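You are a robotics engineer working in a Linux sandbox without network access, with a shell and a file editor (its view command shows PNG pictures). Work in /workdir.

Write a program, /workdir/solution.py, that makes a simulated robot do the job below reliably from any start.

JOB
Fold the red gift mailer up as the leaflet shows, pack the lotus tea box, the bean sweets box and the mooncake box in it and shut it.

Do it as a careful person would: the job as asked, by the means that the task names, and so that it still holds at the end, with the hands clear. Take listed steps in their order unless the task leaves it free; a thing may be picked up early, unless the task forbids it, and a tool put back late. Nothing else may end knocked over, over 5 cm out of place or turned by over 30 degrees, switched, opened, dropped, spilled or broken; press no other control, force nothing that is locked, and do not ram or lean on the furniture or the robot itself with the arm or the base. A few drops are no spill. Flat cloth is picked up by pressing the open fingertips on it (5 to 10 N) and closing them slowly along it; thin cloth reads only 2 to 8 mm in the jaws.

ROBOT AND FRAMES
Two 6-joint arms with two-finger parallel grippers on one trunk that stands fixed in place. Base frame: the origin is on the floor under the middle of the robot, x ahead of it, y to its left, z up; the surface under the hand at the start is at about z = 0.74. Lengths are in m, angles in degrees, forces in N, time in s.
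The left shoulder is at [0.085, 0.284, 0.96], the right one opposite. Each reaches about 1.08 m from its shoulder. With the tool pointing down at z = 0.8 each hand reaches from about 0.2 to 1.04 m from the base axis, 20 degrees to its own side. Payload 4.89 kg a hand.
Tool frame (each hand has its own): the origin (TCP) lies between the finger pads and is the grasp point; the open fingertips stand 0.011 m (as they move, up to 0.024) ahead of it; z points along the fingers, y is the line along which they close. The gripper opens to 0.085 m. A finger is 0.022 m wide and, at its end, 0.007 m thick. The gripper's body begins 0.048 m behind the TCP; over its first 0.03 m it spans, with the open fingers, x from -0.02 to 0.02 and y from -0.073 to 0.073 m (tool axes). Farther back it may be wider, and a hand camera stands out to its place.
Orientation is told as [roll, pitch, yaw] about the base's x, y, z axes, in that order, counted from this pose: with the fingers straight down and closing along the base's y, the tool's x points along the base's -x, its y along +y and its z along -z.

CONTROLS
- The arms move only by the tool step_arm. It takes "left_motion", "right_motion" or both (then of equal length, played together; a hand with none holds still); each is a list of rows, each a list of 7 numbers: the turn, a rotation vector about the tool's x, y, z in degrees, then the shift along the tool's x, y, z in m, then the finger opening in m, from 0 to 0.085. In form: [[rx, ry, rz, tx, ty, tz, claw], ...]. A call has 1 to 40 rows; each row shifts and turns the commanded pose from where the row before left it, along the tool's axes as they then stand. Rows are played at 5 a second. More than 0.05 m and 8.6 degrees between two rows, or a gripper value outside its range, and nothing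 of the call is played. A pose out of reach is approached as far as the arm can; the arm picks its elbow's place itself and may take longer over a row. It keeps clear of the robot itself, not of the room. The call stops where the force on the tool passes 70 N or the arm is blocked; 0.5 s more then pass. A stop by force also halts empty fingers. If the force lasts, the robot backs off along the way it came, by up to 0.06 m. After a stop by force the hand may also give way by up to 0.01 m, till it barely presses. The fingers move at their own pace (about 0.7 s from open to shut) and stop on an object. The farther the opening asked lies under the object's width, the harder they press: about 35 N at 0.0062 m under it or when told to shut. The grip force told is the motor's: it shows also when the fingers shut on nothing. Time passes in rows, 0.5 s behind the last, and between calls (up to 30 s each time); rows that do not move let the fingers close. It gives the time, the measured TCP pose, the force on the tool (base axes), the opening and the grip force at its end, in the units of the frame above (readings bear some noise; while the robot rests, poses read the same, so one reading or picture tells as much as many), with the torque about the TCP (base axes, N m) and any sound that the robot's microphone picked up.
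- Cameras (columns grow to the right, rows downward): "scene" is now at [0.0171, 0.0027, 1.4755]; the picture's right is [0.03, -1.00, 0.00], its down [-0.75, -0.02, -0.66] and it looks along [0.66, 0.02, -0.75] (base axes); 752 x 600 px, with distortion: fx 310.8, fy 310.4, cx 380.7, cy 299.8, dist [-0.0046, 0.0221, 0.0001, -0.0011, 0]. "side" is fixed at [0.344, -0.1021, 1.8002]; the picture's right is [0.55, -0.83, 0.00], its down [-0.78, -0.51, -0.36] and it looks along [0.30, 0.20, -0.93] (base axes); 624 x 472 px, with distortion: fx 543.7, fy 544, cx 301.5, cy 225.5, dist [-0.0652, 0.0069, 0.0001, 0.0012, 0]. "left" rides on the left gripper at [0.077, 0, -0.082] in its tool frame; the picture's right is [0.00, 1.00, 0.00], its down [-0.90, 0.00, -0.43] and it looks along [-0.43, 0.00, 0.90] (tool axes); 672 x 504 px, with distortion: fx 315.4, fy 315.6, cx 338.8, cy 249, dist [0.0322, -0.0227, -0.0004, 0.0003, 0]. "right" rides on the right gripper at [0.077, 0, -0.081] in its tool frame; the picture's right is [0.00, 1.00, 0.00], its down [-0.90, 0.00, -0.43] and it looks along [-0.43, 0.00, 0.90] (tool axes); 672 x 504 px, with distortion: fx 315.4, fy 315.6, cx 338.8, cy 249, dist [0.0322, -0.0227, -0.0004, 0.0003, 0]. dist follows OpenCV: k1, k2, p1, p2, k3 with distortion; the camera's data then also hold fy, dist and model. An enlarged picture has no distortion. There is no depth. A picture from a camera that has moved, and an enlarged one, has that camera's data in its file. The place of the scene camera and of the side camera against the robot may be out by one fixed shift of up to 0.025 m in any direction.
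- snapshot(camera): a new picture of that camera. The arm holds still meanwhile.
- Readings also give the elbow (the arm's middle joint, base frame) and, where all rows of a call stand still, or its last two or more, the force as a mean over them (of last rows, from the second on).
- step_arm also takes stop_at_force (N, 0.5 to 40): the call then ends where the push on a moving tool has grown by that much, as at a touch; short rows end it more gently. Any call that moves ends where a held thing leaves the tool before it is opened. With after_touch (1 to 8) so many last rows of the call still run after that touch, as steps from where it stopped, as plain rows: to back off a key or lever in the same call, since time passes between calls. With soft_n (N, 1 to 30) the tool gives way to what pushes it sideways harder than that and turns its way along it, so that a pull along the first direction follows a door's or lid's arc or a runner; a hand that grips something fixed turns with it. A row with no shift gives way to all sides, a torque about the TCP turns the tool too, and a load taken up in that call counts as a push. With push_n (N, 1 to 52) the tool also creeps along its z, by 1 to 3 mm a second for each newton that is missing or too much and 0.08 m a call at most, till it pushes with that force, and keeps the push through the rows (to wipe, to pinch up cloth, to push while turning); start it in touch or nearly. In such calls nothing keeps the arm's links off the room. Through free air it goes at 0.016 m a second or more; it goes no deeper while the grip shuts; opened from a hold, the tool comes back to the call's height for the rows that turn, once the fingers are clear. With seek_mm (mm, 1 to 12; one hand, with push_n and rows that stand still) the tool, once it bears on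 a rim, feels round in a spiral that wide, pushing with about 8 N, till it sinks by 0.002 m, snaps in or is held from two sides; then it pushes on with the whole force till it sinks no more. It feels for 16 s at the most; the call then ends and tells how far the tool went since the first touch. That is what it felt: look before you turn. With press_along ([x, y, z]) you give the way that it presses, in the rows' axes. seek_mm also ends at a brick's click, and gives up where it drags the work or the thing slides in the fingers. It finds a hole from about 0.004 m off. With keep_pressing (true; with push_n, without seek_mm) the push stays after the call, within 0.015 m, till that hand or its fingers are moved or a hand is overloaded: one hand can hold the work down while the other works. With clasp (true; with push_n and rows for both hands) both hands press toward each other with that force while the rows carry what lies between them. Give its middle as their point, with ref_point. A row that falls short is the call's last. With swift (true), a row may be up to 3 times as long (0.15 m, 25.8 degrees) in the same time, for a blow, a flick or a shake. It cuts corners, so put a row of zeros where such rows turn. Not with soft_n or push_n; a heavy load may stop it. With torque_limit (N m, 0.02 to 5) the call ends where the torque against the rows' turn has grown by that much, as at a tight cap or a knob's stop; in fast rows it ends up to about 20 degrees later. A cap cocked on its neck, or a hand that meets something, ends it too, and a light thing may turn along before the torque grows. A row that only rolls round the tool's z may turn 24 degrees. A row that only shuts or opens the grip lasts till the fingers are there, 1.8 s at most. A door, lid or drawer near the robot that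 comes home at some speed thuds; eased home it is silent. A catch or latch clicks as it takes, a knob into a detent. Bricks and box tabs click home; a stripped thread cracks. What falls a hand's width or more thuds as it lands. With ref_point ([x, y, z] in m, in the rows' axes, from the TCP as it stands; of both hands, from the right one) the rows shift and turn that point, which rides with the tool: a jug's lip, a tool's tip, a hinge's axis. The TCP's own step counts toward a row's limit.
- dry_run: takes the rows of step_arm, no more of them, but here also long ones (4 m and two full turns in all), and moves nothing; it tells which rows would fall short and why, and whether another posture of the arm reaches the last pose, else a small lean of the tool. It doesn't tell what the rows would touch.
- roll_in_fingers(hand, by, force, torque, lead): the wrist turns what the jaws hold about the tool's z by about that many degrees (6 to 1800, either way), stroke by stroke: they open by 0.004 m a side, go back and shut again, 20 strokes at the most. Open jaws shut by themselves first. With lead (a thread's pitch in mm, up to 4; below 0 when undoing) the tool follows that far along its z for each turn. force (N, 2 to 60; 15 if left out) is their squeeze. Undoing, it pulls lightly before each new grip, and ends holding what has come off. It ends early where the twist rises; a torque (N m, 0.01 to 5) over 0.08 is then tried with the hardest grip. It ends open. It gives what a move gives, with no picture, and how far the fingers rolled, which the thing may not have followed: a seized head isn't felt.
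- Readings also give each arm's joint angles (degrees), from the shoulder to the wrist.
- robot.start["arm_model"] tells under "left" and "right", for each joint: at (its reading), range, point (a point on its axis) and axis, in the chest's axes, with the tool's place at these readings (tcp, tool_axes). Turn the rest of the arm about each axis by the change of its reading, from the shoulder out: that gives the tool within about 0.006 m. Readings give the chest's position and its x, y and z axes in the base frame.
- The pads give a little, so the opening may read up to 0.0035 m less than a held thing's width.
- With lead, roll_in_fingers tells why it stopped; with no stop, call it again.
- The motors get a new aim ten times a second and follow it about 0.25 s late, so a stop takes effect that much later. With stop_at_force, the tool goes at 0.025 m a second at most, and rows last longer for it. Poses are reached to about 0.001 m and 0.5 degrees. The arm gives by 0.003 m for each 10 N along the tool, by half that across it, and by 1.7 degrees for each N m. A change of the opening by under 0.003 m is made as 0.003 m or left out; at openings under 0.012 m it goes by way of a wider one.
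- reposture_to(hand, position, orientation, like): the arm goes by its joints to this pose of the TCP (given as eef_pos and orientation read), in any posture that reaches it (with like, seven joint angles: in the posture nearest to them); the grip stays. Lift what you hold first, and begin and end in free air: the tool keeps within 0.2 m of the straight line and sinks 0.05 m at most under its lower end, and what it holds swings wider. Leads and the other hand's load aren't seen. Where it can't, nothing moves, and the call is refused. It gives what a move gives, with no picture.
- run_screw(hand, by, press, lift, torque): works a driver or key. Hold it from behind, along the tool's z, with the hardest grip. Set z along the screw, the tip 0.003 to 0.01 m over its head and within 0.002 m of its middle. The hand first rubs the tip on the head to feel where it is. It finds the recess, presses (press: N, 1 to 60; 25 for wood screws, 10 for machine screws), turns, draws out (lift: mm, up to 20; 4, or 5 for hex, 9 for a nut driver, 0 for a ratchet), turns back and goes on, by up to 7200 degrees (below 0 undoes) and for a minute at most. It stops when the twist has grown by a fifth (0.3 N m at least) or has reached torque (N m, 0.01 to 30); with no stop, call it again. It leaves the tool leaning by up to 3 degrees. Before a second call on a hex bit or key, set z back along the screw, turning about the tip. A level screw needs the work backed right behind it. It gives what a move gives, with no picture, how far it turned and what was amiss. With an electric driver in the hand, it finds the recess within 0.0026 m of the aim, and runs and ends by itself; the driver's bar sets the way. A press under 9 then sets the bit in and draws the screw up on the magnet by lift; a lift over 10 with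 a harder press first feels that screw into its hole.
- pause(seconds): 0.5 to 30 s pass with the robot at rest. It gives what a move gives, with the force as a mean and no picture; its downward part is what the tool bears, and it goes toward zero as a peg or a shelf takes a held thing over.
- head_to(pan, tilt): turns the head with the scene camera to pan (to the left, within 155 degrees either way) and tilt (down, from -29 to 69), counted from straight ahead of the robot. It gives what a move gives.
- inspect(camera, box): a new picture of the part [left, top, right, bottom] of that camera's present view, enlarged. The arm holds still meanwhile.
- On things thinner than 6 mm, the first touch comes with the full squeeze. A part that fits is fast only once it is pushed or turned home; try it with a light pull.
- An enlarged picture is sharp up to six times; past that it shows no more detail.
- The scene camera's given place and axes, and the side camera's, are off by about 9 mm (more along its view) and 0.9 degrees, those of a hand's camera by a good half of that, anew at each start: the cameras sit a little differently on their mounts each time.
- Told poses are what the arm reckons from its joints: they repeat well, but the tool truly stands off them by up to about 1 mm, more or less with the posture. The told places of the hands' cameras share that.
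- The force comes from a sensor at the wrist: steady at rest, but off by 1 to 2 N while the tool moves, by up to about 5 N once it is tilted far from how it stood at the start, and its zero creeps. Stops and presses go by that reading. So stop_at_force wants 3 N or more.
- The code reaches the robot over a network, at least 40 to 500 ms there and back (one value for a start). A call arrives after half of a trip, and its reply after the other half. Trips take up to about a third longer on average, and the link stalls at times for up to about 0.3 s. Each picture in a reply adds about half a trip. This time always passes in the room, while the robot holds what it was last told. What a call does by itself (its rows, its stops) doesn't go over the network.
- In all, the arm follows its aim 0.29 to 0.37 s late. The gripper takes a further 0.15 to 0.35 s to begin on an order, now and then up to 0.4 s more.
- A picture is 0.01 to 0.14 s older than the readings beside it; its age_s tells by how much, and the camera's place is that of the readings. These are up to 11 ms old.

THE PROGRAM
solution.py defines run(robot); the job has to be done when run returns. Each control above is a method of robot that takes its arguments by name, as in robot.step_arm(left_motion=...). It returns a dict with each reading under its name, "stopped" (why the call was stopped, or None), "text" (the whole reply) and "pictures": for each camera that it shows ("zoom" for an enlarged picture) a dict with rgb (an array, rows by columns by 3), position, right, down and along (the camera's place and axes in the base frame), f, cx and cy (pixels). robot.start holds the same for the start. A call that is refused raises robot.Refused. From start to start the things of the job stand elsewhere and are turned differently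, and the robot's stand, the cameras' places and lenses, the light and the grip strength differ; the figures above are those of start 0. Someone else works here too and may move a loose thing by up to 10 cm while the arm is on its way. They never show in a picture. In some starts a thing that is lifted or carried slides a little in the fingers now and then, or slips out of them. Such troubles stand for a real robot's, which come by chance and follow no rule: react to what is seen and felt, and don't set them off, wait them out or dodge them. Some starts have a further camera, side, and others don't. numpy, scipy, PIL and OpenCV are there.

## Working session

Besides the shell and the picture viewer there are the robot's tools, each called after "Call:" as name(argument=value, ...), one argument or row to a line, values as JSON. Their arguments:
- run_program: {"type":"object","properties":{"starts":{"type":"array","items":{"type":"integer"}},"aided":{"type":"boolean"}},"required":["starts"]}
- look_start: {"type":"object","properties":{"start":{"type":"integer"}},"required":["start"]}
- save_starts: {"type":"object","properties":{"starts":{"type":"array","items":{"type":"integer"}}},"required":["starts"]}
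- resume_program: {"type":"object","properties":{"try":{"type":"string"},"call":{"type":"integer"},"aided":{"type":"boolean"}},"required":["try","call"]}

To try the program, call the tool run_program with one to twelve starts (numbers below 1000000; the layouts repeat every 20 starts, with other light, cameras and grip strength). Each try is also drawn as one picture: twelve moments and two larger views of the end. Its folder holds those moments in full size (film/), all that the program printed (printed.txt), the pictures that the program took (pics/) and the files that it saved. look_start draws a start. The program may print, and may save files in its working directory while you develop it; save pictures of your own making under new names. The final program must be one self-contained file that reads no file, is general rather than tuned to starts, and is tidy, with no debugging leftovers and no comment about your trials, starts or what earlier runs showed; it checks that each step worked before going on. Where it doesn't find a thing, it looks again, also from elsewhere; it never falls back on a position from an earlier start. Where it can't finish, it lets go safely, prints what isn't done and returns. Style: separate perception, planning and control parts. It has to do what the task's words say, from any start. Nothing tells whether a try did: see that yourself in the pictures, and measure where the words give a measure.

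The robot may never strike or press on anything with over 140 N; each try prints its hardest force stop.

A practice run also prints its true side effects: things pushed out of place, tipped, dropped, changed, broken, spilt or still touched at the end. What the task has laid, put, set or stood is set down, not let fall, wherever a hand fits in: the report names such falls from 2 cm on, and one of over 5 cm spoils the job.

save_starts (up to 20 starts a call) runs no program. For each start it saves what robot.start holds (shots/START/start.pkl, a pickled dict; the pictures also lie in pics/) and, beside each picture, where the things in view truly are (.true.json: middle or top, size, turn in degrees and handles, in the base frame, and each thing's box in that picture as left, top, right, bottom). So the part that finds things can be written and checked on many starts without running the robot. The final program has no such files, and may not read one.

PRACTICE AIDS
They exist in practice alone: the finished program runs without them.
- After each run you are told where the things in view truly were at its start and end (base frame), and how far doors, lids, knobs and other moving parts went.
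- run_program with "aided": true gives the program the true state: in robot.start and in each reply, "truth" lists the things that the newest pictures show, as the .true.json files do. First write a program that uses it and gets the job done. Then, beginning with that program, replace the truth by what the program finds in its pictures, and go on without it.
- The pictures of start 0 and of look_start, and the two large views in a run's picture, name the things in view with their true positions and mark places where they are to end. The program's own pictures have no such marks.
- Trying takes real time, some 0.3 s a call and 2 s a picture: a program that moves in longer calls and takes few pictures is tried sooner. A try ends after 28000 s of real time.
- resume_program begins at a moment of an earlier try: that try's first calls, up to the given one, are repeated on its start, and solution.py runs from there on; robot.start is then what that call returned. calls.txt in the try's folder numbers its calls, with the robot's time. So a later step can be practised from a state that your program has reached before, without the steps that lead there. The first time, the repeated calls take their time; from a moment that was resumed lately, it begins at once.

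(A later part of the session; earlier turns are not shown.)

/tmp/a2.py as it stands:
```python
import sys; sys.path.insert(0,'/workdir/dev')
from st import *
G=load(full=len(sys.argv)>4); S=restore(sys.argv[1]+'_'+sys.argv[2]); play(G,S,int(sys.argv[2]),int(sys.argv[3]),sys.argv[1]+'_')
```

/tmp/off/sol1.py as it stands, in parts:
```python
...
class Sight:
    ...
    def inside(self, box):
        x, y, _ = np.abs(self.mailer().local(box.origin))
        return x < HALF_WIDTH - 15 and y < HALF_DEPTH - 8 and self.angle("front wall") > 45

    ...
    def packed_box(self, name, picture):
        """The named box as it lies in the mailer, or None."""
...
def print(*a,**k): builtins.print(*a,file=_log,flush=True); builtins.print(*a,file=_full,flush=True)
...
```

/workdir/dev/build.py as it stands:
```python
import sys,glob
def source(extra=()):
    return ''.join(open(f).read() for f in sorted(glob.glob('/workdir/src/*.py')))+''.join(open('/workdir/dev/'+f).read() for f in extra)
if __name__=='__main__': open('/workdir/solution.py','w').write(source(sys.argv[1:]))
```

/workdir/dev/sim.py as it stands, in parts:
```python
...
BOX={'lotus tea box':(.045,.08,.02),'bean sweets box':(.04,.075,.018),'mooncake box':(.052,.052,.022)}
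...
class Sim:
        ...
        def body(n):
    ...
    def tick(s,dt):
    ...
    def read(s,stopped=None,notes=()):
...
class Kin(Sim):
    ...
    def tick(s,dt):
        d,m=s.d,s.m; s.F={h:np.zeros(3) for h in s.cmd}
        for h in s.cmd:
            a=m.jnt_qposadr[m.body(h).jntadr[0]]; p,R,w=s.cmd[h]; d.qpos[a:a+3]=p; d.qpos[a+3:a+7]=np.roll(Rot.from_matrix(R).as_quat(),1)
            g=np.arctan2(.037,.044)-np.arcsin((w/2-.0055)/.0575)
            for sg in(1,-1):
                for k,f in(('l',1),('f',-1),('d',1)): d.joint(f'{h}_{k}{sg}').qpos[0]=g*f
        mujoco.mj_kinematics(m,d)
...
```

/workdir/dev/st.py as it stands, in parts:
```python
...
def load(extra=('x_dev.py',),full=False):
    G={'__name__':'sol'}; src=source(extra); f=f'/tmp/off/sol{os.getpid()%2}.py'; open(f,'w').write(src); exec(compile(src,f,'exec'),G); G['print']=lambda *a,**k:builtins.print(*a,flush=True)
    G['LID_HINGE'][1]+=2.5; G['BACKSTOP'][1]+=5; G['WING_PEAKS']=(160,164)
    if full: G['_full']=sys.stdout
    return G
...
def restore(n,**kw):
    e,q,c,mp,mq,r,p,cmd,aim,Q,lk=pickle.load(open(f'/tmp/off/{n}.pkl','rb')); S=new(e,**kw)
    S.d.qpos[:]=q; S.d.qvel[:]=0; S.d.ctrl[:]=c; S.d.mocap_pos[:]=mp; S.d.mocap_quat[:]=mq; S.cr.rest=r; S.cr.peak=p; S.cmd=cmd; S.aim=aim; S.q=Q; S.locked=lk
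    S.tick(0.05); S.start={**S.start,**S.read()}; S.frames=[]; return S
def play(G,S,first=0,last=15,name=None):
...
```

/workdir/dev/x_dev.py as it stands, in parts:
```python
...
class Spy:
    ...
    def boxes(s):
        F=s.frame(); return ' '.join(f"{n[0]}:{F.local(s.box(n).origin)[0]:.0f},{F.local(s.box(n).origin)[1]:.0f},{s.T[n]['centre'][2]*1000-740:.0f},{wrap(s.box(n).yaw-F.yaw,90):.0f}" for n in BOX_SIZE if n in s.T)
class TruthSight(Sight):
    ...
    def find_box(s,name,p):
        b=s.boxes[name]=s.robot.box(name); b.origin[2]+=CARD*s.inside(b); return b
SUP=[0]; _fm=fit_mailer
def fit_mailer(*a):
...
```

```bash
cd /workdir; python3 - <<'E'
p='dev/x_dev.py'; s=open(p).read()
s=s.replace('''SUP=[0]; _fm''','''    def packed_box(s,name,p):
        b=s.find_box(name,p); b=s.boxes[name]=b if s.inside(b) else None; return b
SUP=[0]; _fm''')
open(p,'w').write(s)
E
(time python3 /tmp/a2.py L15 6 11) 2>&1 | cut -c1-200 | tail -20; sed -n 195,252p dev/sim.py | cut -c1-240
```

```text
#50 t73 right wall ove: True F45 @590,0,-91 fw85 bw85 rfe90 rbe90 row90 rwt90 riw90  NEAR rdrv/lid:6 rdrv/rlw:6 rcpl/lid:5 rcpl/rlw:4 TOUCH rcpl/rlw:1.9 rdrv/lid:1 rdrv/rlw:1 rcpl/lid:2 rcpl/rlw:0 rcp
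#92 t133 left wall over: True F36 @575,2,-96 lfe90 lbe90 low90 lwt90 liw90  sound: click
#119 t172 lotus tea box: True F1 @575,2,-96  l:48,3,13,-0 b:-360,112,9,30 m:-323,-165,11,-15 NEAR rcpl/rwt:5 rcpl/riw:4
#146 t213 bean sweets bo: True F1 @575,2,-96  l:48,2,13,-0 b:-51,2,12,-0 m:-322,-166,11,-15 NEAR lcpl/lwt:5 lcpl/liw:4
#170 t245 mooncake box: True F1 @575,2,-96  l:48,3,13,-0 b:-51,2,12,-0 m:-3,2,14,0 

real	0m21.734s
user	0m20.447s
sys	0m0.081s
            r[h+'_grip_force']=abs(float(d.actuator_force[int(h=='right')]))*10
            r[h+'_joint angles']=np.insert(np.degrees(s.q[h]),2,0).round(1).tolist()
        b=d.body('base'); R=b.xmat.reshape(3,3)
        tr=[dict(name='red gift mailer',centre=np.round(b.xpos,4).tolist(),yaw=round(float(np.degrees(np.arctan2(R[1,0],R[0,0]))),1),tilt=round(float(np.degrees(np.arccos(min(1,R[2,2])))),0))]
        for n in BOX:
            b=d.body(n); R=b.xmat.reshape(3,3); tr.append(dict(name=n,centre=np.round(b.xpos,4).tolist(),size=list(BOX[n]),yaw=float(np.degrees(np.arctan2(R[1,0],R[0,0])))))
        tr+=[dict(name='red gift mailer '+n,now=round(float(np.degrees(d.qpos[a])),1)) for n,a in zip(s.names,s.qa)]
        notes=list(notes)+[f'sound: {x}' for x in s.sounds]; s.sounds=[]
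        if s.clear[0]<0.012: notes.append(f'GAP {s.clear[0]*1000:.0f} {s.clear[1]}')
        ab=lambda n:''.join(w[0] for w in n.split()) if ' ' in n else n
        odd=[f"{k[0][0]}{k[0].split('_')[1]}/{ab(k[1])}:{v}" for k,v in s.touch.items() if v>(5 if k[0].endswith('fol') else 0.05) and not k[0].endswith('pad')]
        if odd: notes.append('TOUCH '+' '.join(odd))
        if getattr(s,'nr',0): notes.append('NEAR '+' '.join(k.split('/')[0]+'/'+ab(k.split('/')[1])+f':{v}' for k,v in s.nr.items())); s.nr={}
        notes+=[f'ELBOW {h} {v:.0f}' for h,v in s.q3.items() if v>154]; s.q3={}
        s.touch={}; s.clear=(9,'')
        r['truth']=tr; r['text']='\n'.join(['t: 0']+notes); return r
    def step_arm(s,left_motion=None,right_motion=None,stop_at_force=None,swift=False,**kw):
        M={h:x for h,x in(('left',left_motion),('right',right_motion)) if x is not None}; n=len(next(iter(M.values())))
        k=3 if swift else 1
        for x in M.values():
            x=np.array(x)
            if len(x)!=n or n>40 or np.linalg.norm(x[:,3:6],axis=1).max()>0.05*k+1e-9 or x[:,6].min()<0 or x[:,6].max()>.085: raise s.Refused('bad rows')
            if (np.linalg.norm(x[:,:3],axis=1)>np.where((np.abs(x[:,:2]).max(1)<1e-6)&(np.abs(x[:,3:6]).max(1)<1e-9),24,8.6*k)+1e-9).any(): raise s.Refused('bad turn')
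        s.tick(s.lag); F0={h:s.F[h].copy() for h in M}; notes=[]; stop=None
        err={h:s.rs.normal(size=3)*s.noise for h in M}
        for i in range(n):
            A={h:list(s.cmd[h]) for h in M}; dur=0.2
            for h in M:
                row=np.array(M[h][i]); p,R,_=s.cmd[h]; s.cmd[h]=[p+R@row[3:6],R@Rot.from_rotvec(row[:3],degrees=True).as_matrix(),row[6]]
                q,e=s.ch[h].ik(s.q[h],*s.cmd[h][:2]); dur=max(dur,np.degrees(np.abs(q-s.q[h]).max())/90); s.q[h]=q
                s.q3[h]=max(s.q3.get(h,0),np.degrees(q[2]))
                if e>0.001 and not any(x.startswith(h+' hand out') for x in notes): notes.append(f'{h} hand out of reach row {i+1} by {e:.3f} q={np.degrees(q).round().tolist()}')
                if stop_at_force: dur=max(dur,np.linalg.norm(row[3:6])/0.025)
                if not np.any(np.abs(row[:6])>1e-9): dur=max(dur,abs(row[6]-A[h][2])/0.085*0.8)
            N=int(np.ceil(dur/0.04))
            for j in range(N):
                u=(j+1)/N
                for h in M:
                    s.aim[h]=[A[h][0]+(s.cmd[h][0]-A[h][0])*u+err[h],A[h][1]@Rot.from_rotvec(np.array(M[h][i][:3])*u,degrees=True).as_matrix(),s.cmd[h][2]]
                s.tick(dur/N)
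                for h in M:
                    if np.linalg.norm(s.d.body(h).xpos-s.d.mocap_pos[int(h=='right')])>0.035: stop=f'stopped in row {i+1} ({h} hand): force over 70 N'
                    if stop_at_force and np.linalg.norm(s.F[h]-F0[h])>stop_at_force and np.abs(M[h][i][:6]).max()>1e-9: stop=f'stopped in row {i+1} ({h} hand): the force on the tool changed by as much as was asked'
                if stop: break
            if s.arms: s.clear=min(s.clear,s.gap()); s.near()
            if stop:
                for h in M:
                    b=s.d.body(h); s.cmd[h][:2]=b.xpos.copy(),b.xmat.reshape(3,3).copy(); s.aim[h]=list(s.cmd[h])
                notes.append(stop); break
        Fs=[]
        for _ in range(12): s.tick(0.05); Fs.append(s.F)
        s.F={h:np.mean([f[h] for f in Fs[6:]],0) for h in s.F}
        return s.read(stop,notes)
    def pause(s,seconds):
        for _ in range(int(seconds*10)): s.tick(0.1)
        return s.read()
    def snapshot(s,camera): s.tick(0.3); return s.read()
    def inspect(s,camera,box): s.tick(0.3); return s.read()
```

```bash
cd /workdir; cat > /tmp/a9.py <<'E'
import sys; sys.path.insert(0,'/workdir/dev')
from st import *
stage=int(sys.argv[1]); xs=float(sys.argv[2]); zs=float(sys.argv[3]); name=list(BOX)[stage-8]
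G=load(); S=restore(f'L15_{stage}'); orig=S.step_arm; st={'done':False}
def step(left_motion=None,right_motion=None,**kw):
    b=S.d.body(name); m=left_motion or right_motion
    if st['done'] or (left_motion and right_motion) or m[-1][6]>BOX[name][0]: return orig(left_motion,right_motion,**kw)
    for i in range(len(m)):
        r=orig(**{('left_motion' if left_motion else 'right_motion'):m[i:i+1]},**kw)
        B=S.d.body('base'); loc=(b.xpos-B.xpos)@B.xmat.reshape(3,3)*1000
        if r['stopped']: return r
        if 22<loc[2]<zs and abs(loc[0])<xs:
            a=S.m.jnt_qposadr[S.m.body(name).jntadr[0]]; S.d.qpos[a+2]-=0.018; S.tick(1.0); st['done']=True; print('DROP at',loc.round())
            return S.read('stopped: a held thing left the tool',['held thing left'])
    return r
S.step_arm=step
play(G,S,stage,stage+1)
E
for a in "8 900 100" "8 200 100" "8 45 100" "8 45 55" "9 45 70" "10 900 100" "10 40 100"; do echo "== $a"; python3 /tmp/a9.py $a 2>&1 | cut -c1-220 | tail -5; done
```

```text
== 8 900 100
DROP at [390. -54.  30.]
The lotus tea box slipped out of the fingers.
#44 t63 lotus tea box: True F1 @575,2,-96  l:49,2,13,0 b:-360,112,9,30 m:-323,-165,11,-15 held thing left NEAR rcpl/rwt:6 rcpl/riw:5
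== 8 200 100
DROP at [183. -14.  85.]
The lotus tea box slipped out of the fingers.
#44 t71 lotus tea box: True F1 @575,2,-96  l:49,2,13,-0 b:-360,112,9,30 m:-323,-165,11,-15 held thing left NEAR rcpl/rwt:5 rcpl/riw:4
== 8 45 100
DROP at [42.  0. 85.]
The lotus tea box slipped out of the fingers.
#25 t48 lotus tea box: True F1 @575,2,-96  l:50,0,13,0 b:-360,111,9,30 m:-322,-166,11,-15 held thing left
== 8 45 55
DROP at [22.  2. 40.]
The lotus tea box slipped out of the fingers.
#34 t64 lotus tea box: True F0 @575,2,-96  l:49,3,13,0 b:-360,111,9,30 m:-322,-165,11,-15 held thing left NEAR rcpl/riw:4 rcpl/rwt:5 rcpl/riw:5
== 9 45 70
DROP at [-34.   1.  62.]
The bean sweets box slipped out of the fingers.
#25 t53 bean sweets bo: True F1 @575,2,-96  l:48,3,13,-0 b:-51,1,12,-0 m:-322,-166,11,-15 held thing left
== 10 900 100
DROP at [-322. -166.   32.]
The mooncake box slipped out of the fingers.
#41 t56 mooncake box: True F1 @575,2,-96  l:48,3,13,-0 b:-51,2,12,-0 m:-3,2,14,0 held thing left
== 10 40 100
DROP at [-29.   1.  70.]
The mooncake box slipped out of the fingers.
#22 t44 mooncake box: True F1 @575,2,-96  l:48,2,13,-0 b:-52,2,12,-0 m:-21,1,27,-0 held thing left
```

```bash
cd /workdir; cp -r src /tmp/src_bak5; python3 dev/build.py x_dev.py; python3 -c "import ast;ast.parse(open('solution.py').read())"
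```

```text
(no output)
```

Call:
run_program(
  starts=[20,44,39,40,41,42,43,45,46,47,49,51],
  aided=true,
)

```text
start 20: the program ran to its end; ended at 780 s after 390 calls; force stops 0; side effects: none; picture: runs/026_start20/film.png
truly, at the start (base frame, m): red gift mailer middle [0.658, -0.042, 0.741], turned -13.0 degrees; lotus tea box middle [0.617, -0.332, 0.75], turned 144.0 degrees; red gift mailer inside top [0.659, -0.038, 0.743], turned -13.0 degrees; bean sweets box middle [0.698, 0.324, 0.749], turned 160.0 degrees; mooncake box middle [0.701, 0.418, 0.751], turned -164.0 degrees; red gift mailer right front ear middle [0.75, -0.153, 0.741], turned to -0.0 degrees (shut 90.0, open 0.0); red gift mailer tuck flap middle [0.718, 0.208, 0.741], turned to -0.0 degrees (shut 90.0, open 0.0); red gift mailer front wall middle [0.638, -0.127, 0.741], turned to 0.0 degrees (shut 90.0, open 0.0); red gift mailer left lid wing middle [0.596, 0.152, 0.741], turned to 0.0 degrees (shut 90.0, open 0.0); red gift mailer lid middle [0.699, 0.128, 0.741], turned to -0.0 degrees (shut 90.0, open 0.0); red gift mailer right outer wall middle [0.78, -0.071, 0.741], turned to -0.0 degrees (shut 90.0, open 0.0); red gift mailer right wall top middle [0.814, -0.079, 0.741], turned to 0.0 degrees (shut 90.0, open 0.0); red gift mailer right inner wall middle [0.847, -0.087, 0.741], turned to 0.0 degrees (shut 90.0, open 0.0); red gift mailer left front ear middle [0.526, -0.1, 0.741], turned to -0.0 degrees (shut 90.0, open 0.0); red gift mailer left back ear middle [0.566, 0.069, 0.741], turned to 0.0 degrees (shut 90.0, open 0.0); red gift mailer right lid wing middle [0.801, 0.104, 0.741], turned to 0.0 degrees (shut 90.0, open 0.0)
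truly, at the end (base frame, m): red gift mailer middle [0.576, -0.002, 0.741], turned -91.0 degrees; lotus tea box middle [0.577, -0.051, 0.753], turned 88.0 degrees; red gift mailer inside top [0.58, -0.002, 0.743], turned -91.0 degrees; bean sweets box middle [0.579, 0.048, 0.752], turned 90.0 degrees; mooncake box middle [0.578, 0.0, 0.754], turned 178.0 degrees; red gift mailer left wall top middle [0.577, 0.089, 0.805], turned to 84.3 degrees (shut 90.0, open 0.0); red gift mailer right wall top middle [0.574, -0.092, 0.805], turned to 82.2 degrees (shut 90.0, open 0.0); red gift mailer left front ear middle [0.546, 0.089, 0.772], turned to 89.5 degrees (shut 90.0, open 0.0); red gift mailer right front ear middle [0.543, -0.091, 0.772], turned to 89.5 degrees (shut 90.0, open 0.0); red gift mailer left outer wall middle [0.577, 0.092, 0.773], turned to 89.6 degrees (shut 90.0, open 0.0); red gift mailer right outer wall middle [0.574, -0.095, 0.773], turned to 89.6 degrees (shut 90.0, open 0.0); red gift mailer left lid wing middle [0.578, 0.08, 0.779], turned to 90.1 degrees (shut 90.0, open 0.0); red gift mailer right lid wing middle [0.576, -0.084, 0.779], turned to 89.1 degrees (shut 90.0, open 0.0); red gift mailer left inner wall middle [0.577, 0.085, 0.774], turned to 95.0 degrees (shut 90.0, open 0.0); red gift mailer right inner wall middle [0.574, -0.088, 0.774], turned to 97.1 degrees (shut 90.0, open 0.0); red gift mailer right back ear middle [0.605, -0.092, 0.771], turned to 89.5 degrees (shut 90.0, open 0.0)
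truly, parts that move: red gift mailer right front ear turns from 90 (shut) to 0 (open) degrees: -0 at the start, -5.3 to 148.4 on the way, 89.5 at the end; red gift mailer tuck flap turns from 90 (shut) to 0 (open) degrees: -0 at the start, -0 to 115.2 on the way, 88.1 at the end; red gift mailer front wall turns from 90 (shut) to 0 (open) degrees: 0 at the start, -4.2 to 137.5 on the way, 89.4 at the end; red gift mailer left lid wing turns from 90 (shut) to 0 (open) degrees: 0 at the start, 0 to 154.8 on the way, 90.1 at the end; red gift mailer lid turns from 90 (shut) to 0 (open) degrees: -0 at the start, -2.7 to 91.5 on the way, 91.5 at the end; red gift mailer right outer wall turns from 90 (shut) to 0 (open) degrees: -0 at the start, -0 to 90.4 on the way, 89.6 at the end; red gift mailer right wall top turns from 90 (shut) to 0 (open) degrees: 0 at the start, 0 to 98.8 on the way, 82.2 at the end; red gift mailer right inner wall turns from 90 (shut) to 0 (open) degrees: 0 at the start, 0 to 105.7 on the way, 97.1 at the end

start 44: the program ran to its end; ended at 751 s after 375 calls; force stops 0; side effects: none; picture: runs/026_start44/film.png
truly, at the start (base frame, m): red gift mailer middle [0.62, 0.093, 0.741], turned 101.0 degrees; lotus tea box middle [0.631, -0.24, 0.75], turned -68.0 degrees; red gift mailer inside top [0.616, 0.092, 0.743], turned 101.0 degrees; bean sweets box middle [0.7, 0.564, 0.749], turned -153.0 degrees; mooncake box middle [0.581, 0.388, 0.751], turned -73.0 degrees; red gift mailer left back ear middle [0.556, -0.036, 0.741], turned to 0.0 degrees (shut 90.0, open 0.0); red gift mailer left lid wing middle [0.467, -0.043, 0.741], turned to 0.0 degrees (shut 90.0, open 0.0); red gift mailer left wall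 top middle [0.649, -0.064, 0.741], turned to 0.0 degrees (shut 90.0, open 0.0); red gift mailer left outer wall middle [0.643, -0.03, 0.741], turned to -0.0 degrees (shut 90.0, open 0.0); red gift mailer left inner wall middle [0.656, -0.098, 0.741], turned to 0.0 degrees (shut 90.0, open 0.0); red gift mailer back wall middle [0.533, 0.077, 0.741], turned to -0.0 degrees (shut 90.0, open 0.0); red gift mailer lid middle [0.448, 0.061, 0.741], turned to -0.0 degrees (shut 90.0, open 0.0); red gift mailer right inner wall middle [0.583, 0.284, 0.741], turned to 0.0 degrees (shut 90.0, open 0.0); red gift mailer left front ear middle [0.726, -0.004, 0.741], turned to -0.0 degrees (shut 90.0, open 0.0); red gift mailer right wall top middle [0.59, 0.25, 0.741], turned to 0.0 degrees (shut 90.0, open 0.0); red gift mailer tuck flap middle [0.367, 0.045, 0.741], turned to -0.0 degrees (shut 90.0, open 0.0)
truly, at the end (base frame, m): red gift mailer middle [0.585, -0.004, 0.741], turned -91.0 degrees; lotus tea box middle [0.589, -0.052, 0.753], turned -92.0 degrees; red gift mailer inside top [0.589, -0.004, 0.743], turned -91.0 degrees; bean sweets box middle [0.589, 0.047, 0.752], turned -90.0 degrees; mooncake box middle [0.588, -0.002, 0.754], turned -91.0 degrees; red gift mailer right wall top middle [0.584, -0.094, 0.805], turned to 81.1 degrees (shut 90.0, open 0.0); red gift mailer left wall top middle [0.587, 0.086, 0.805], turned to 81.7 degrees (shut 90.0, open 0.0); red gift mailer left front ear middle [0.555, 0.087, 0.772], turned to 89.5 degrees (shut 90.0, open 0.0); red gift mailer right front ear middle [0.552, -0.093, 0.772], turned to 89.5 degrees (shut 90.0, open 0.0); red gift mailer right outer wall middle [0.584, -0.097, 0.773], turned to 89.6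 degrees (shut 90.0, open 0.0); red gift mailer left outer wall middle [0.587, 0.09, 0.773], turned to 89.6 degrees (shut 90.0, open 0.0); red gift mailer right lid wing middle [0.585, -0.086, 0.779], turned to 89.1 degrees (shut 90.0, open 0.0); red gift mailer left lid wing middle [0.588, 0.078, 0.779], turned to 89.7 degrees (shut 90.0, open 0.0); red gift mailer right inner wall middle [0.584, -0.09, 0.775], turned to 98.2 degrees (shut 90.0, open 0.0); red gift mailer left inner wall middle [0.587, 0.083, 0.775], turned to 97.6 degrees (shut 90.0, open 0.0); red gift mailer right back ear middle [0.615, -0.095, 0.771], turned to 89.5 degrees (shut 90.0, open 0.0)
truly, parts that move: red gift mailer left back ear turns from 90 (shut) to 0 (open) degrees: 0 at the start, -3 to 143.9 on the way, 89.5 at the end; red gift mailer left lid wing turns from 90 (shut) to 0 (open) degrees: 0 at the start, 0 to 154.2 on the way, 89.7 at the end; red gift mailer left wall top turns from 90 (shut) to 0 (open) degrees: 0 at the start, 0 to 99.2 on the way, 81.7 at the end; red gift mailer left outer wall turns from 90 (shut) to 0 (open) degrees: -0 at the start, -0.1 to 90.4 on the way, 89.6 at the end; red gift mailer left inner wall turns from 90 (shut) to 0 (open) degrees: 0 at the start, 0 to 107.7 on the way, 97.6 at the end; red gift mailer back wall turns from 90 (shut) to 0 (open) degrees: -0 at the start, -0 to 91.2 on the way, 91 at the end; red gift mailer lid turns from 90 (shut) to 0 (open) degrees: -0 at the start, -1.7 to 91.5 on the way, 91.4 at the end; red gift mailer right inner wall turns from 90 (shut) to 0 (open) degrees: 0 at the start, 0 to 109.2 on the way, 98.2 at the end

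start 39: the program ran to its end; ended at 719 s after 371 calls; force stops 0; side effects: none; picture: runs/026_start39/film.png
truly, at the start (base frame, m): red gift mailer middle [0.808, 0.047, 0.741], turned 73.0 degrees; lotus tea box middle [0.656, -0.356, 0.75], turned -36.0 degrees; red gift mailer inside top [0.804, 0.048, 0.743], turned 73.0 degrees; bean sweets box middle [0.692, 0.514, 0.749], turned -92.0 degrees; mooncake box middle [0.757, 0.387, 0.751], turned -66.0 degrees; red gift mailer left inner wall middle [0.75, -0.138, 0.741], turned to 0.0 degrees (shut 90.0, open 0.0); red gift mailer left lid wing middle [0.609, -0.001, 0.741], turned to 0.0 degrees (shut 90.0, open 0.0); red gift mailer left back ear middle [0.691, -0.037, 0.741], turned to 0.0 degrees (shut 90.0, open 0.0); red gift mailer left wall top middle [0.76, -0.105, 0.741], turned to 0.0 degrees (shut 90.0, open 0.0); red gift mailer left outer wall middle [0.77, -0.072, 0.741], turned to -0.0 degrees (shut 90.0, open 0.0); red gift mailer right lid wing middle [0.672, 0.2, 0.741], turned to 0.0 degrees (shut 90.0, open 0.0); red gift mailer right back ear middle [0.759, 0.183, 0.741], turned to 0.0 degrees (shut 90.0, open 0.0); red gift mailer lid middle [0.641, 0.099, 0.741], turned to -0.0 degrees (shut 90.0, open 0.0); red gift mailer left front ear middle [0.856, -0.088, 0.741], turned to -0.0 degrees (shut 90.0, open 0.0); red gift mailer back wall middle [0.724, 0.074, 0.741], turned to -0.0 degrees (shut 90.0, open 0.0); red gift mailer tuck flap middle [0.562, 0.124, 0.741], turned to -0.0 degrees (shut 90.0, open 0.0)
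truly, at the end (base frame, m): red gift mailer middle [0.577, -0.003, 0.741], turned -90.0 degrees; lotus tea box middle [0.579, -0.051, 0.753], turned -91.0 degrees; red gift mailer inside top [0.581, -0.003, 0.743], turned -90.0 degrees; bean sweets box middle [0.581, 0.048, 0.752], turned -89.0 degrees; mooncake box middle [0.58, -0.001, 0.754], turned -90.0 degrees; red gift mailer right wall top middle [0.577, -0.093, 0.805], turned to 85.1 degrees (shut 90.0, open 0.0); red gift mailer left wall top middle [0.577, 0.087, 0.805], turned to 83.2 degrees (shut 90.0, open 0.0); red gift mailer right front ear middle [0.545, -0.093, 0.772], turned to 89.5 degrees (shut 90.0, open 0.0); red gift mailer left front ear middle [0.546, 0.087, 0.772], turned to 89.5 degrees (shut 90.0, open 0.0); red gift mailer right outer wall middle [0.577, -0.096, 0.773], turned to 89.6 degrees (shut 90.0, open 0.0); red gift mailer right lid wing middle [0.578, -0.085, 0.779], turned to 89.1 degrees (shut 90.0, open 0.0); red gift mailer left outer wall middle [0.577, 0.091, 0.773], turned to 89.6 degrees (shut 90.0, open 0.0); red gift mailer right inner wall middle [0.577, -0.089, 0.774], turned to 94.3 degrees (shut 90.0, open 0.0); red gift mailer left lid wing middle [0.578, 0.079, 0.779], turned to 89.3 degrees (shut 90.0, open 0.0); red gift mailer left inner wall middle [0.577, 0.083, 0.774], turned to 96.1 degrees (shut 90.0, open 0.0); red gift mailer right back ear middle [0.608, -0.093, 0.771], turned to 89.5 degrees (shut 90.0, open 0.0)
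truly, parts that move: red gift mailer left inner wall turns from 90 (shut) to 0 (open) degrees: 0 at the start, 0 to 108.1 on the way, 96.1 at the end; red gift mailer left lid wing turns from 90 (shut) to 0 (open) degrees: 0 at the start, 0 to 154 on the way, 89.3 at the end; red gift mailer left back ear turns from 90 (shut) to 0 (open) degrees: 0 at the start, -3.1 to 141.7 on the way, 89.5 at the end; red gift mailer left wall top turns from 90 (shut) to 0 (open) degrees: 0 at the start, 0 to 99.4 on the way, 83.2 at the end; red gift mailer left outer wall turns from 90 (shut) to 0 (open) degrees: -0 at the start, -0 to 90.4 on the way, 89.6 at the end; red gift mailer right lid wing turns from 90 (shut) to 0 (open) degrees: 0 at the start, 0 to 158.1 on the way, 89.1 at the end; red gift mailer right back ear turns from 90 (shut) to 0 (open) degrees: 0 at the start, -1.2 to 142.7 on the way, 89.5 at the end; red gift mailer lid turns from 90 (shut) to 0 (open) degrees: -0 at the start, -1.8 to 91.4 on the way, 91.4 at the end

start 40: the program ran to its end; ended at 778 s after 364 calls; force stops 0; side effects: none; picture: runs/026_start40/film.png
truly, at the start (base frame, m): red gift mailer middle [0.658, -0.042, 0.741], turned -13.0 degrees; lotus tea box middle [0.617, -0.332, 0.75], turned 144.0 degrees; red gift mailer inside top [0.659, -0.038, 0.743], turned -13.0 degrees; bean sweets box middle [0.698, 0.323, 0.749], turned 160.0 degrees; mooncake box middle [0.701, 0.418, 0.751], turned -164.0 degrees; red gift mailer front wall middle [0.638, -0.128, 0.741], turned to 0.0 degrees (shut 90.0, open 0.0); red gift mailer left front ear middle [0.526, -0.1, 0.741], turned to -0.0 degrees (shut 90.0, open 0.0); red gift mailer tuck flap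 middle [0.718, 0.208, 0.741], turned to -0.0 degrees (shut 90.0, open 0.0); red gift mailer right front ear middle [0.75, -0.153, 0.741], turned to -0.0 degrees (shut 90.0, open 0.0); red gift mailer left lid wing middle [0.596, 0.152, 0.741], turned to 0.0 degrees (shut 90.0, open 0.0); red gift mailer left outer wall middle [0.536, -0.013, 0.741], turned to -0.0 degrees (shut 90.0, open 0.0); red gift mailer lid middle [0.699, 0.127, 0.741], turned to -0.0 degrees (shut 90.0, open 0.0); red gift mailer left wall top middle [0.503, -0.005, 0.741], turned to -0.0 degrees (shut 90.0, open 0.0); red gift mailer left inner wall middle [0.469, 0.003, 0.741], turned to -0.0 degrees (shut 90.0, open 0.0); red gift mailer right outer wall middle [0.78, -0.071, 0.741], turned to -0.0 degrees (shut 90.0, open 0.0); red gift mailer right wall top middle [0.814, -0.079, 0.741], turned to 0.0 degrees (shut 90.0, open 0.0)
truly, at the end (base frame, m): red gift mailer middle [0.579, -0.004, 0.741], turned -93.0 degrees; lotus tea box middle [0.575, -0.053, 0.753], turned 85.0 degrees; red gift mailer inside top [0.583, -0.005, 0.743], turned -93.0 degrees; bean sweets box middle [0.584, 0.045, 0.752], turned 88.0 degrees; mooncake box middle [0.579, -0.003, 0.754], turned 175.0 degrees; red gift mailer right wall top middle [0.574, -0.094, 0.805], turned to 82.6 degrees (shut 90.0, open 0.0); red gift mailer left wall top middle [0.585, 0.086, 0.805], turned to 83.1 degrees (shut 90.0, open 0.0); red gift mailer left front ear middle [0.553, 0.088, 0.772], turned to 89.5 degrees (shut 90.0, open 0.0); red gift mailer right front ear middle [0.542, -0.092, 0.772], turned to 89.5 degrees (shut 90.0, open 0.0); red gift mailer right outer wall middle [0.574, -0.098, 0.773], turned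 to 89.6 degrees (shut 90.0, open 0.0); red gift mailer right lid wing middle [0.576, -0.087, 0.779], turned to 89.2 degrees (shut 90.0, open 0.0); red gift mailer right inner wall middle [0.574, -0.091, 0.774], turned to 96.7 degrees (shut 90.0, open 0.0); red gift mailer left outer wall middle [0.585, 0.089, 0.773], turned to 89.6 degrees (shut 90.0, open 0.0); red gift mailer left lid wing middle [0.585, 0.077, 0.779], turned to 90.3 degrees (shut 90.0, open 0.0); red gift mailer left inner wall middle [0.584, 0.082, 0.774], turned to 96.2 degrees (shut 90.0, open 0.0); red gift mailer right back ear middle [0.605, -0.096, 0.771], turned to 89.5 degrees (shut 90.0, open 0.0)
truly, parts that move: red gift mailer front wall turns from 90 (shut) to 0 (open) degrees: 0 at the start, -3.9 to 137.4 on the way, 89.3 at the end; red gift mailer left front ear turns from 90 (shut) to 0 (open) degrees: -0 at the start, -5.3 to 149.6 on the way, 89.5 at the end; red gift mailer tuck flap turns from 90 (shut) to 0 (open) degrees: -0 at the start, -0 to 118.5 on the way, 88.2 at the end; red gift mailer right front ear turns from 90 (shut) to 0 (open) degrees: -0 at the start, -5.3 to 146.9 on the way, 89.5 at the end; red gift mailer left lid wing turns from 90 (shut) to 0 (open) degrees: 0 at the start, 0 to 155.2 on the way, 90.3 at the end; red gift mailer left outer wall turns from 90 (shut) to 0 (open) degrees: -0 at the start, -0 to 90.4 on the way, 89.6 at the end; red gift mailer lid turns from 90 (shut) to 0 (open) degrees: -0 at the start, -4.2 to 91.4 on the way, 91.4 at the end; red gift mailer left wall top turns from 90 (shut) to 0 (open) degrees: -0 at the start, -0 to 99.3 on the way, 83.1 at the end

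start 41: the program ran to its end; ended at 655 s after 309 calls; force stops 0; side effects: none; picture: runs/026_start41/film.png
truly, at the start (base frame, m): red gift mailer middle [0.471, -0.034, 0.741], turned -67.0 degrees; lotus tea box middle [0.718, -0.232, 0.75], turned -153.0 degrees; red gift mailer inside top [0.474, -0.032, 0.743], turned -67.0 degrees; bean sweets box middle [0.497, 0.312, 0.749], turned 143.0 degrees; mooncake box middle [0.651, 0.267, 0.751], turned 137.0 degrees; red gift mailer left lid wing middle [0.591, 0.131, 0.741], turned to 0.0 degrees (shut 90.0, open 0.0); red gift mailer right inner wall middle [0.545, -0.213, 0.741], turned to 0.0 degrees (shut 90.0, open 0.0); red gift mailer right wall top middle [0.532, -0.181, 0.741], turned to 0.0 degrees (shut 90.0, open 0.0); red gift mailer right back ear middle [0.595, -0.106, 0.741], turned to 0.0 degrees (shut 90.0, open 0.0); red gift mailer right outer wall middle [0.519, -0.149, 0.741], turned to -0.0 degrees (shut 90.0, open 0.0); red gift mailer tuck flap middle [0.708, 0.066, 0.741], turned to -0.0 degrees (shut 90.0, open 0.0); red gift mailer right lid wing middle [0.673, -0.063, 0.741], turned to 0.0 degrees (shut 90.0, open 0.0); mailer leaflet middle [0.955, 0.095, 0.873], turned -73.0 degrees; red gift mailer lid middle [0.632, 0.034, 0.741], turned to -0.0 degrees (shut 90.0, open 0.0); red gift mailer left back ear middle [0.506, 0.106, 0.741], turned to 0.0 degrees (shut 90.0, open 0.0); red gift mailer right front ear middle [0.435, -0.173, 0.741], turned to -0.0 degrees (shut 90.0, open 0.0)
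truly, at the end (base frame, m): red gift mailer middle [0.596, -0.037, 0.741], turned -88.0 degrees; lotus tea box middle [0.709, -0.382, 0.75], turned -90.0 degrees; red gift mailer inside top [0.6, -0.037, 0.743], turned -88.0 degrees; bean sweets box middle [0.492, 0.399, 0.749], turned 90.0 degrees; mooncake box middle [0.652, 0.379, 0.751], turned 180.0 degrees; red gift mailer right inner wall middle [0.599, -0.139, 0.806], turned to 71.5 degrees (shut 90.0, open 0.0); red gift mailer right wall top middle [0.6, -0.169, 0.795], turned to 40.9 degrees (shut 90.0, open 0.0); red gift mailer right front ear middle [0.562, -0.13, 0.776], turned to 85.1 degrees (shut 90.0, open 0.0); red gift mailer left front ear middle [0.555, 0.057, 0.775], turned to 77.4 degrees (shut 90.0, open 0.0); red gift mailer left lid wing middle [0.676, 0.071, 0.857], turned to 0.0 degrees (shut 90.0, open 0.0); red gift mailer right lid wing middle [0.683, -0.139, 0.857], turned to 0.0 degrees (shut 90.0, open 0.0); red gift mailer right outer wall middle [0.6, -0.15, 0.766], turned to 51.9 degrees (shut 90.0, open 0.0); red gift mailer left inner wall middle [0.589, 0.157, 0.743], turned to -0.0 degrees (shut 90.0, open 0.0); red gift mailer left wall top middle [0.59, 0.123, 0.742], turned to 0.2 degrees (shut 90.0, open 0.0); red gift mailer right back ear middle [0.638, -0.129, 0.777], turned to 80.9 degrees (shut 90.0, open 0.0); red gift mailer left back ear middle [0.632, 0.06, 0.776], turned to 77.2 degrees (shut 90.0, open 0.0)
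truly, parts that move: red gift mailer left lid wing turns from 90 (shut) to 0 (open) degrees: 0 at the start, 0 to 0 on the way, 0 at the end; red gift mailer right inner wall turns from 90 (shut) to 0 (open) degrees: 0 at the start, 0 to 121.6 on the way, 71.5 at the end; red gift mailer right wall top turns from 90 (shut) to 0 (open) degrees: 0 at the start, 0 to 88.5 on the way, 40.9 at the end; red gift mailer right back ear turns from 90 (shut) to 0 (open) degrees: 0 at the start, -1.2 to 140.9 on the way, 80.9 at the end; red gift mailer right outer wall turns from 90 (shut) to 0 (open) degrees: -0 at the start, -0 to 90.4 on the way, 51.9 at the end; red gift mailer tuck flap turns from 90 (shut) to 0 (open) degrees: -0 at the start, -0 to 1.8 on the way, 1.3 at the end; red gift mailer right lid wing turns from 90 (shut) to 0 (open) degrees: 0 at the start, 0 to 0 on the way, 0 at the end; red gift mailer lid turns from 90 (shut) to 0 (open) degrees: -0 at the start, -1 to 13.5 on the way, -0.3 at the end

start 42: the program ran to its end; ended at 852 s after 402 calls; force stops 0; side effects: none; picture: runs/026_start42/film.png
truly, at the start (base frame, m): red gift mailer middle [0.616, -0.014, 0.741], turned 84.0 degrees; lotus tea box middle [0.826, -0.178, 0.75], turned 124.0 degrees; red gift mailer inside top [0.612, -0.013, 0.743], turned 84.0 degrees; bean sweets box middle [0.734, 0.243, 0.749], turned -141.0 degrees; mooncake box middle [0.527, 0.276, 0.751], turned 87.0 degrees; red gift mailer left inner wall middle [0.597, -0.207, 0.741], turned to 0.0 degrees (shut 90.0, open 0.0); red gift mailer left wall top middle [0.6, -0.173, 0.741], turned to 0.0 degrees (shut 90.0, open 0.0); red gift mailer left outer wall middle [0.604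, -0.138, 0.741], turned to -0.0 degrees (shut 90.0, open 0.0); red gift mailer left front ear middle [0.691, -0.137, 0.741], turned to -0.0 degrees (shut 90.0, open 0.0); red gift mailer left back ear middle [0.519, -0.119, 0.741], turned to 0.0 degrees (shut 90.0, open 0.0); red gift mailer right inner wall middle [0.636, 0.18, 0.741], turned to 0.0 degrees (shut 90.0, open 0.0); red gift mailer right wall top middle [0.632, 0.145, 0.741], turned to 0.0 degrees (shut 90.0, open 0.0); red gift mailer left lid wing middle [0.432, -0.101, 0.741], turned to 0.0 degrees (shut 90.0, open 0.0); red gift mailer right outer wall middle [0.629, 0.111, 0.741], turned to -0.0 degrees (shut 90.0, open 0.0); red gift mailer front wall middle [0.704, -0.022, 0.741], turned to 0.0 degrees (shut 90.0, open 0.0); red gift mailer back wall middle [0.529, -0.005, 0.741], turned to -0.0 degrees (shut 90.0, open 0.0)
truly, at the end (base frame, m): red gift mailer middle [0.577, 0.01, 0.741], turned -88.0 degrees; lotus tea box middle [0.579, -0.038, 0.753], turned 90.0 degrees; red gift mailer inside top [0.581, 0.011, 0.743], turned -88.0 degrees; bean sweets box middle [0.579, 0.061, 0.752], turned -87.0 degrees; mooncake box middle [0.579, 0.012, 0.754], turned 92.0 degrees; red gift mailer right wall top middle [0.58, -0.08, 0.805], turned to 81.3 degrees (shut 90.0, open 0.0); red gift mailer left wall top middle [0.575, 0.101, 0.805], turned to 85.1 degrees (shut 90.0, open 0.0); red gift mailer right front ear middle [0.548, -0.081, 0.772], turned to 89.5 degrees (shut 90.0, open 0.0); red gift mailer left front ear middle [0.543, 0.1, 0.772], turned to 89.5 degrees (shut 90.0, open 0.0); red gift mailer right outer wall middle [0.58, -0.083, 0.773], turned to 89.6 degrees (shut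 90.0, open 0.0); red gift mailer left outer wall middle [0.575, 0.104, 0.773], turned to 89.6 degrees (shut 90.0, open 0.0); red gift mailer right lid wing middle [0.581, -0.071, 0.779], turned to 90.5 degrees (shut 90.0, open 0.0); red gift mailer left lid wing middle [0.576, 0.092, 0.779], turned to 90.5 degrees (shut 90.0, open 0.0); red gift mailer right inner wall middle [0.58, -0.076, 0.775], turned to 98.0 degrees (shut 90.0, open 0.0); red gift mailer left inner wall middle [0.575, 0.097, 0.774], turned to 94.2 degrees (shut 90.0, open 0.0); red gift mailer left back ear middle [0.606, 0.101, 0.771], turned to 89.5 degrees (shut 90.0, open 0.0)
truly, parts that move: red gift mailer left inner wall turns from 90 (shut) to 0 (open) degrees: 0 at the start, 0 to 109.6 on the way, 94.2 at the end; red gift mailer left wall top turns from 90 (shut) to 0 (open) degrees: 0 at the start, 0 to 99.1 on the way, 85.1 at the end; red gift mailer left outer wall turns from 90 (shut) to 0 (open) degrees: -0 at the start, -0.1 to 90.4 on the way, 89.6 at the end; red gift mailer left front ear turns from 90 (shut) to 0 (open) degrees: -0 at the start, -5.6 to 146.7 on the way, 89.5 at the end; red gift mailer left back ear turns from 90 (shut) to 0 (open) degrees: 0 at the start, -3 to 144.7 on the way, 89.5 at the end; red gift mailer right inner wall turns from 90 (shut) to 0 (open) degrees: 0 at the start, 0 to 109.5 on the way, 98 at the end; red gift mailer right wall top turns from 90 (shut) to 0 (open) degrees: 0 at the start, 0 to 99.3 on the way, 81.3 at the end; red gift mailer left lid wing turns from 90 (shut) to 0 (open) degrees: 0 at the start, 0 to 155.7 on the way, 90.5 at the end

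start 43: the program ran to its end; ended at 840 s after 380 calls; force stops 0; side effects: none; picture: runs/026_start43/film.png
truly, at the start (base frame, m): red gift mailer middle [0.767, -0.094, 0.741], turned 11.0 degrees; lotus tea box middle [0.609, -0.331, 0.75], turned -130.0 degrees; red gift mailer inside top [0.766, -0.09, 0.743], turned 11.0 degrees; bean sweets box middle [0.853, 0.269, 0.749], turned 175.0 degrees; mooncake box middle [0.99, 0.284, 0.751], turned 171.0 degrees; red gift mailer left lid wing middle [0.632, 0.059, 0.741], turned to 0.0 degrees (shut 90.0, open 0.0); red gift mailer tuck flap middle [0.72, 0.159, 0.741], turned to -0.0 degrees (shut 90.0, open 0.0); red gift mailer left inner wall middle [0.576, -0.129, 0.741], turned to 0.0 degrees (shut 90.0, open 0.0); red gift mailer left wall top middle [0.61, -0.123, 0.741], turned to 0.0 degrees (shut 90.0, open 0.0); red gift mailer left front ear middle [0.67, -0.2, 0.741], turned to -0.0 degrees (shut 90.0, open 0.0); red gift mailer lid middle [0.735, 0.078, 0.741], turned to -0.0 degrees (shut 90.0, open 0.0); red gift mailer left outer wall middle [0.644, -0.117, 0.741], turned to -0.0 degrees (shut 90.0, open 0.0); red gift mailer left back ear middle [0.638, -0.03, 0.741], turned to 0.0 degrees (shut 90.0, open 0.0); red gift mailer back wall middle [0.751, -0.007, 0.741], turned to -0.0 degrees (shut 90.0, open 0.0); red gift mailer front wall middle [0.783, -0.18, 0.741], turned to 0.0 degrees (shut 90.0, open 0.0); red gift mailer right lid wing middle [0.839, 0.097, 0.741], turned to 0.0 degrees (shut 90.0, open 0.0)
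truly, at the end (base frame, m): red gift mailer middle [0.613, -0.001, 0.741], turned -86.0 degrees; lotus tea box middle [0.617, -0.049, 0.753], turned -88.0 degrees; red gift mailer inside top [0.617, -0.001, 0.743], turned -86.0 degrees; bean sweets box middle [0.615, 0.051, 0.752], turned -86.0 degrees; mooncake box middle [0.616, 0.002, 0.754], turned -176.0 degrees; red gift mailer left wall top middle [0.607, 0.089, 0.805], turned to 81.7 degrees (shut 90.0, open 0.0); red gift mailer right wall top middle [0.618, -0.091, 0.805], turned to 82.4 degrees (shut 90.0, open 0.0); red gift mailer right front ear middle [0.587, -0.093, 0.772], turned to 89.5 degrees (shut 90.0, open 0.0); red gift mailer left front ear middle [0.576, 0.087, 0.772], turned to 89.5 degrees (shut 90.0, open 0.0); red gift mailer left outer wall middle [0.607, 0.093, 0.773], turned to 89.6 degrees (shut 90.0, open 0.0); red gift mailer left lid wing middle [0.609, 0.081, 0.779], turned to 90.2 degrees (shut 90.0, open 0.0); red gift mailer right outer wall middle [0.619, -0.094, 0.773], turned to 89.6 degrees (shut 90.0, open 0.0); red gift mailer left inner wall middle [0.608, 0.085, 0.775], turned to 97.6 degrees (shut 90.0, open 0.0); red gift mailer right lid wing middle [0.619, -0.082, 0.779], turned to 90.5 degrees (shut 90.0, open 0.0); red gift mailer right inner wall middle [0.618, -0.087, 0.774], turned to 96.9 degrees (shut 90.0, open 0.0); red gift mailer left back ear middle [0.638, 0.091, 0.771], turned to 89.5 degrees (shut 90.0, open 0.0)
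truly, parts that move: red gift mailer left lid wing turns from 90 (shut) to 0 (open) degrees: 0 at the start, 0 to 154.6 on the way, 90.2 at the end; red gift mailer tuck flap turns from 90 (shut) to 0 (open) degrees: -0 at the start, -0 to 111.4 on the way, 88.1 at the end; red gift mailer left inner wall turns from 90 (shut) to 0 (open) degrees: 0 at the start, 0 to 108.4 on the way, 97.6 at the end; red gift mailer left wall top turns from 90 (shut) to 0 (open) degrees: 0 at the start, 0 to 99.2 on the way, 81.7 at the end; red gift mailer left front ear turns from 90 (shut) to 0 (open) degrees: -0 at the start, -5.7 to 145.6 on the way, 89.5 at the end; red gift mailer lid turns from 90 (shut) to 0 (open) degrees: -0 at the start, -4.3 to 91.5 on the way, 91.4 at the end; red gift mailer left outer wall turns from 90 (shut) to 0 (open) degrees: -0 at the start, -0 to 90.4 on the way, 89.6 at the end; red gift mailer left back ear turns from 90 (shut) to 0 (open) degrees: 0 at the start, -3 to 143 on the way, 89.5 at the end

start 45: the program ran to its end; ended at 759 s after 391 calls; force stops 0; side effects: none; picture: runs/026_start45/film.png
truly, at the start (base frame, m): red gift mailer middle [0.479, 0.139, 0.741], turned 149.0 degrees; lotus tea box middle [0.531, -0.168, 0.75], turned 88.0 degrees; red gift mailer inside top [0.477, 0.136, 0.743], turned 149.0 degrees; bean sweets box middle [0.558, 0.343, 0.749], turned 70.0 degrees; mooncake box middle [0.422, 0.356, 0.751], turned 38.0 degrees; red gift mailer left back ear middle [0.534, 0.006, 0.741], turned to 0.0 degrees (shut 90.0, open 0.0); red gift mailer left lid wing middle [0.481, -0.065, 0.741], turned to 0.0 degrees (shut 90.0, open 0.0); red gift mailer left wall top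 middle [0.617, 0.058, 0.741], turned to 0.0 degrees (shut 90.0, open 0.0); red gift mailer left outer wall middle [0.587, 0.076, 0.741], turned to -0.0 degrees (shut 90.0, open 0.0); red gift mailer left inner wall middle [0.646, 0.041, 0.741], turned to 0.0 degrees (shut 90.0, open 0.0); red gift mailer back wall middle [0.434, 0.063, 0.741], turned to -0.0 degrees (shut 90.0, open 0.0); red gift mailer lid middle [0.39, -0.011, 0.741], turned to -0.0 degrees (shut 90.0, open 0.0); red gift mailer left front ear middle [0.622, 0.156, 0.741], turned to -0.0 degrees (shut 90.0, open 0.0); red gift mailer tuck flap middle [0.348, -0.082, 0.741], turned to -0.0 degrees (shut 90.0, open 0.0); red gift mailer right front ear middle [0.424, 0.272, 0.741], turned to -0.0 degrees (shut 90.0, open 0.0); red gift mailer front wall middle [0.524, 0.215, 0.741], turned to 0.0 degrees (shut 90.0, open 0.0)
truly, at the end (base frame, m): red gift mailer middle [0.588, -0.003, 0.741], turned -93.0 degrees; lotus tea box middle [0.588, -0.053, 0.753], turned 86.0 degrees; red gift mailer inside top [0.592, -0.003, 0.743], turned -93.0 degrees; bean sweets box middle [0.593, 0.049, 0.752], turned 88.0 degrees; mooncake box middle [0.591, -0.001, 0.754], turned 87.0 degrees; red gift mailer right wall top middle [0.584, -0.093, 0.805], turned to 82.7 degrees (shut 90.0, open 0.0); red gift mailer left wall top middle [0.592, 0.087, 0.805], turned to 82.9 degrees (shut 90.0, open 0.0); red gift mailer left front ear middle [0.561, 0.088, 0.772], turned to 89.5 degrees (shut 90.0, open 0.0); red gift mailer right front ear middle [0.552, -0.092, 0.772], turned to 89.5 degrees (shut 90.0, open 0.0); red gift mailer right outer wall middle [0.583, -0.097, 0.773], turned to 89.6 degrees (shut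 90.0, open 0.0); red gift mailer right lid wing middle [0.585, -0.085, 0.779], turned to 91.2 degrees (shut 90.0, open 0.0); red gift mailer left outer wall middle [0.592, 0.09, 0.773], turned to 89.6 degrees (shut 90.0, open 0.0); red gift mailer right inner wall middle [0.584, -0.089, 0.774], turned to 96.6 degrees (shut 90.0, open 0.0); red gift mailer left lid wing middle [0.593, 0.079, 0.779], turned to 89.5 degrees (shut 90.0, open 0.0); red gift mailer left inner wall middle [0.592, 0.083, 0.774], turned to 96.4 degrees (shut 90.0, open 0.0); red gift mailer right back ear middle [0.614, -0.095, 0.771], turned to 89.5 degrees (shut 90.0, open 0.0)
truly, parts that move: red gift mailer left back ear turns from 90 (shut) to 0 (open) degrees: 0 at the start, -3 to 142.3 on the way, 89.5 at the end; red gift mailer left lid wing turns from 90 (shut) to 0 (open) degrees: 0 at the start, 0 to 154 on the way, 89.5 at the end; red gift mailer left wall top turns from 90 (shut) to 0 (open) degrees: 0 at the start, 0 to 99 on the way, 82.9 at the end; red gift mailer left outer wall turns from 90 (shut) to 0 (open) degrees: -0 at the start, -0 to 90.4 on the way, 89.6 at the end; red gift mailer left inner wall turns from 90 (shut) to 0 (open) degrees: 0 at the start, 0 to 108.5 on the way, 96.4 at the end; red gift mailer back wall turns from 90 (shut) to 0 (open) degrees: -0 at the start, -0 to 91.2 on the way, 91 at the end; red gift mailer lid turns from 90 (shut) to 0 (open) degrees: -0 at the start, -2.9 to 91.4 on the way, 91.4 at the end; red gift mailer left front ear turns from 90 (shut) to 0 (open) degrees: -0 at the start, -7.2 to 149.6 on the way, 89.5 at the end

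start 46: the program ran to its end; ended at 720 s after 365 calls; force stops 0; side effects: none; picture: runs/026_start46/film.png
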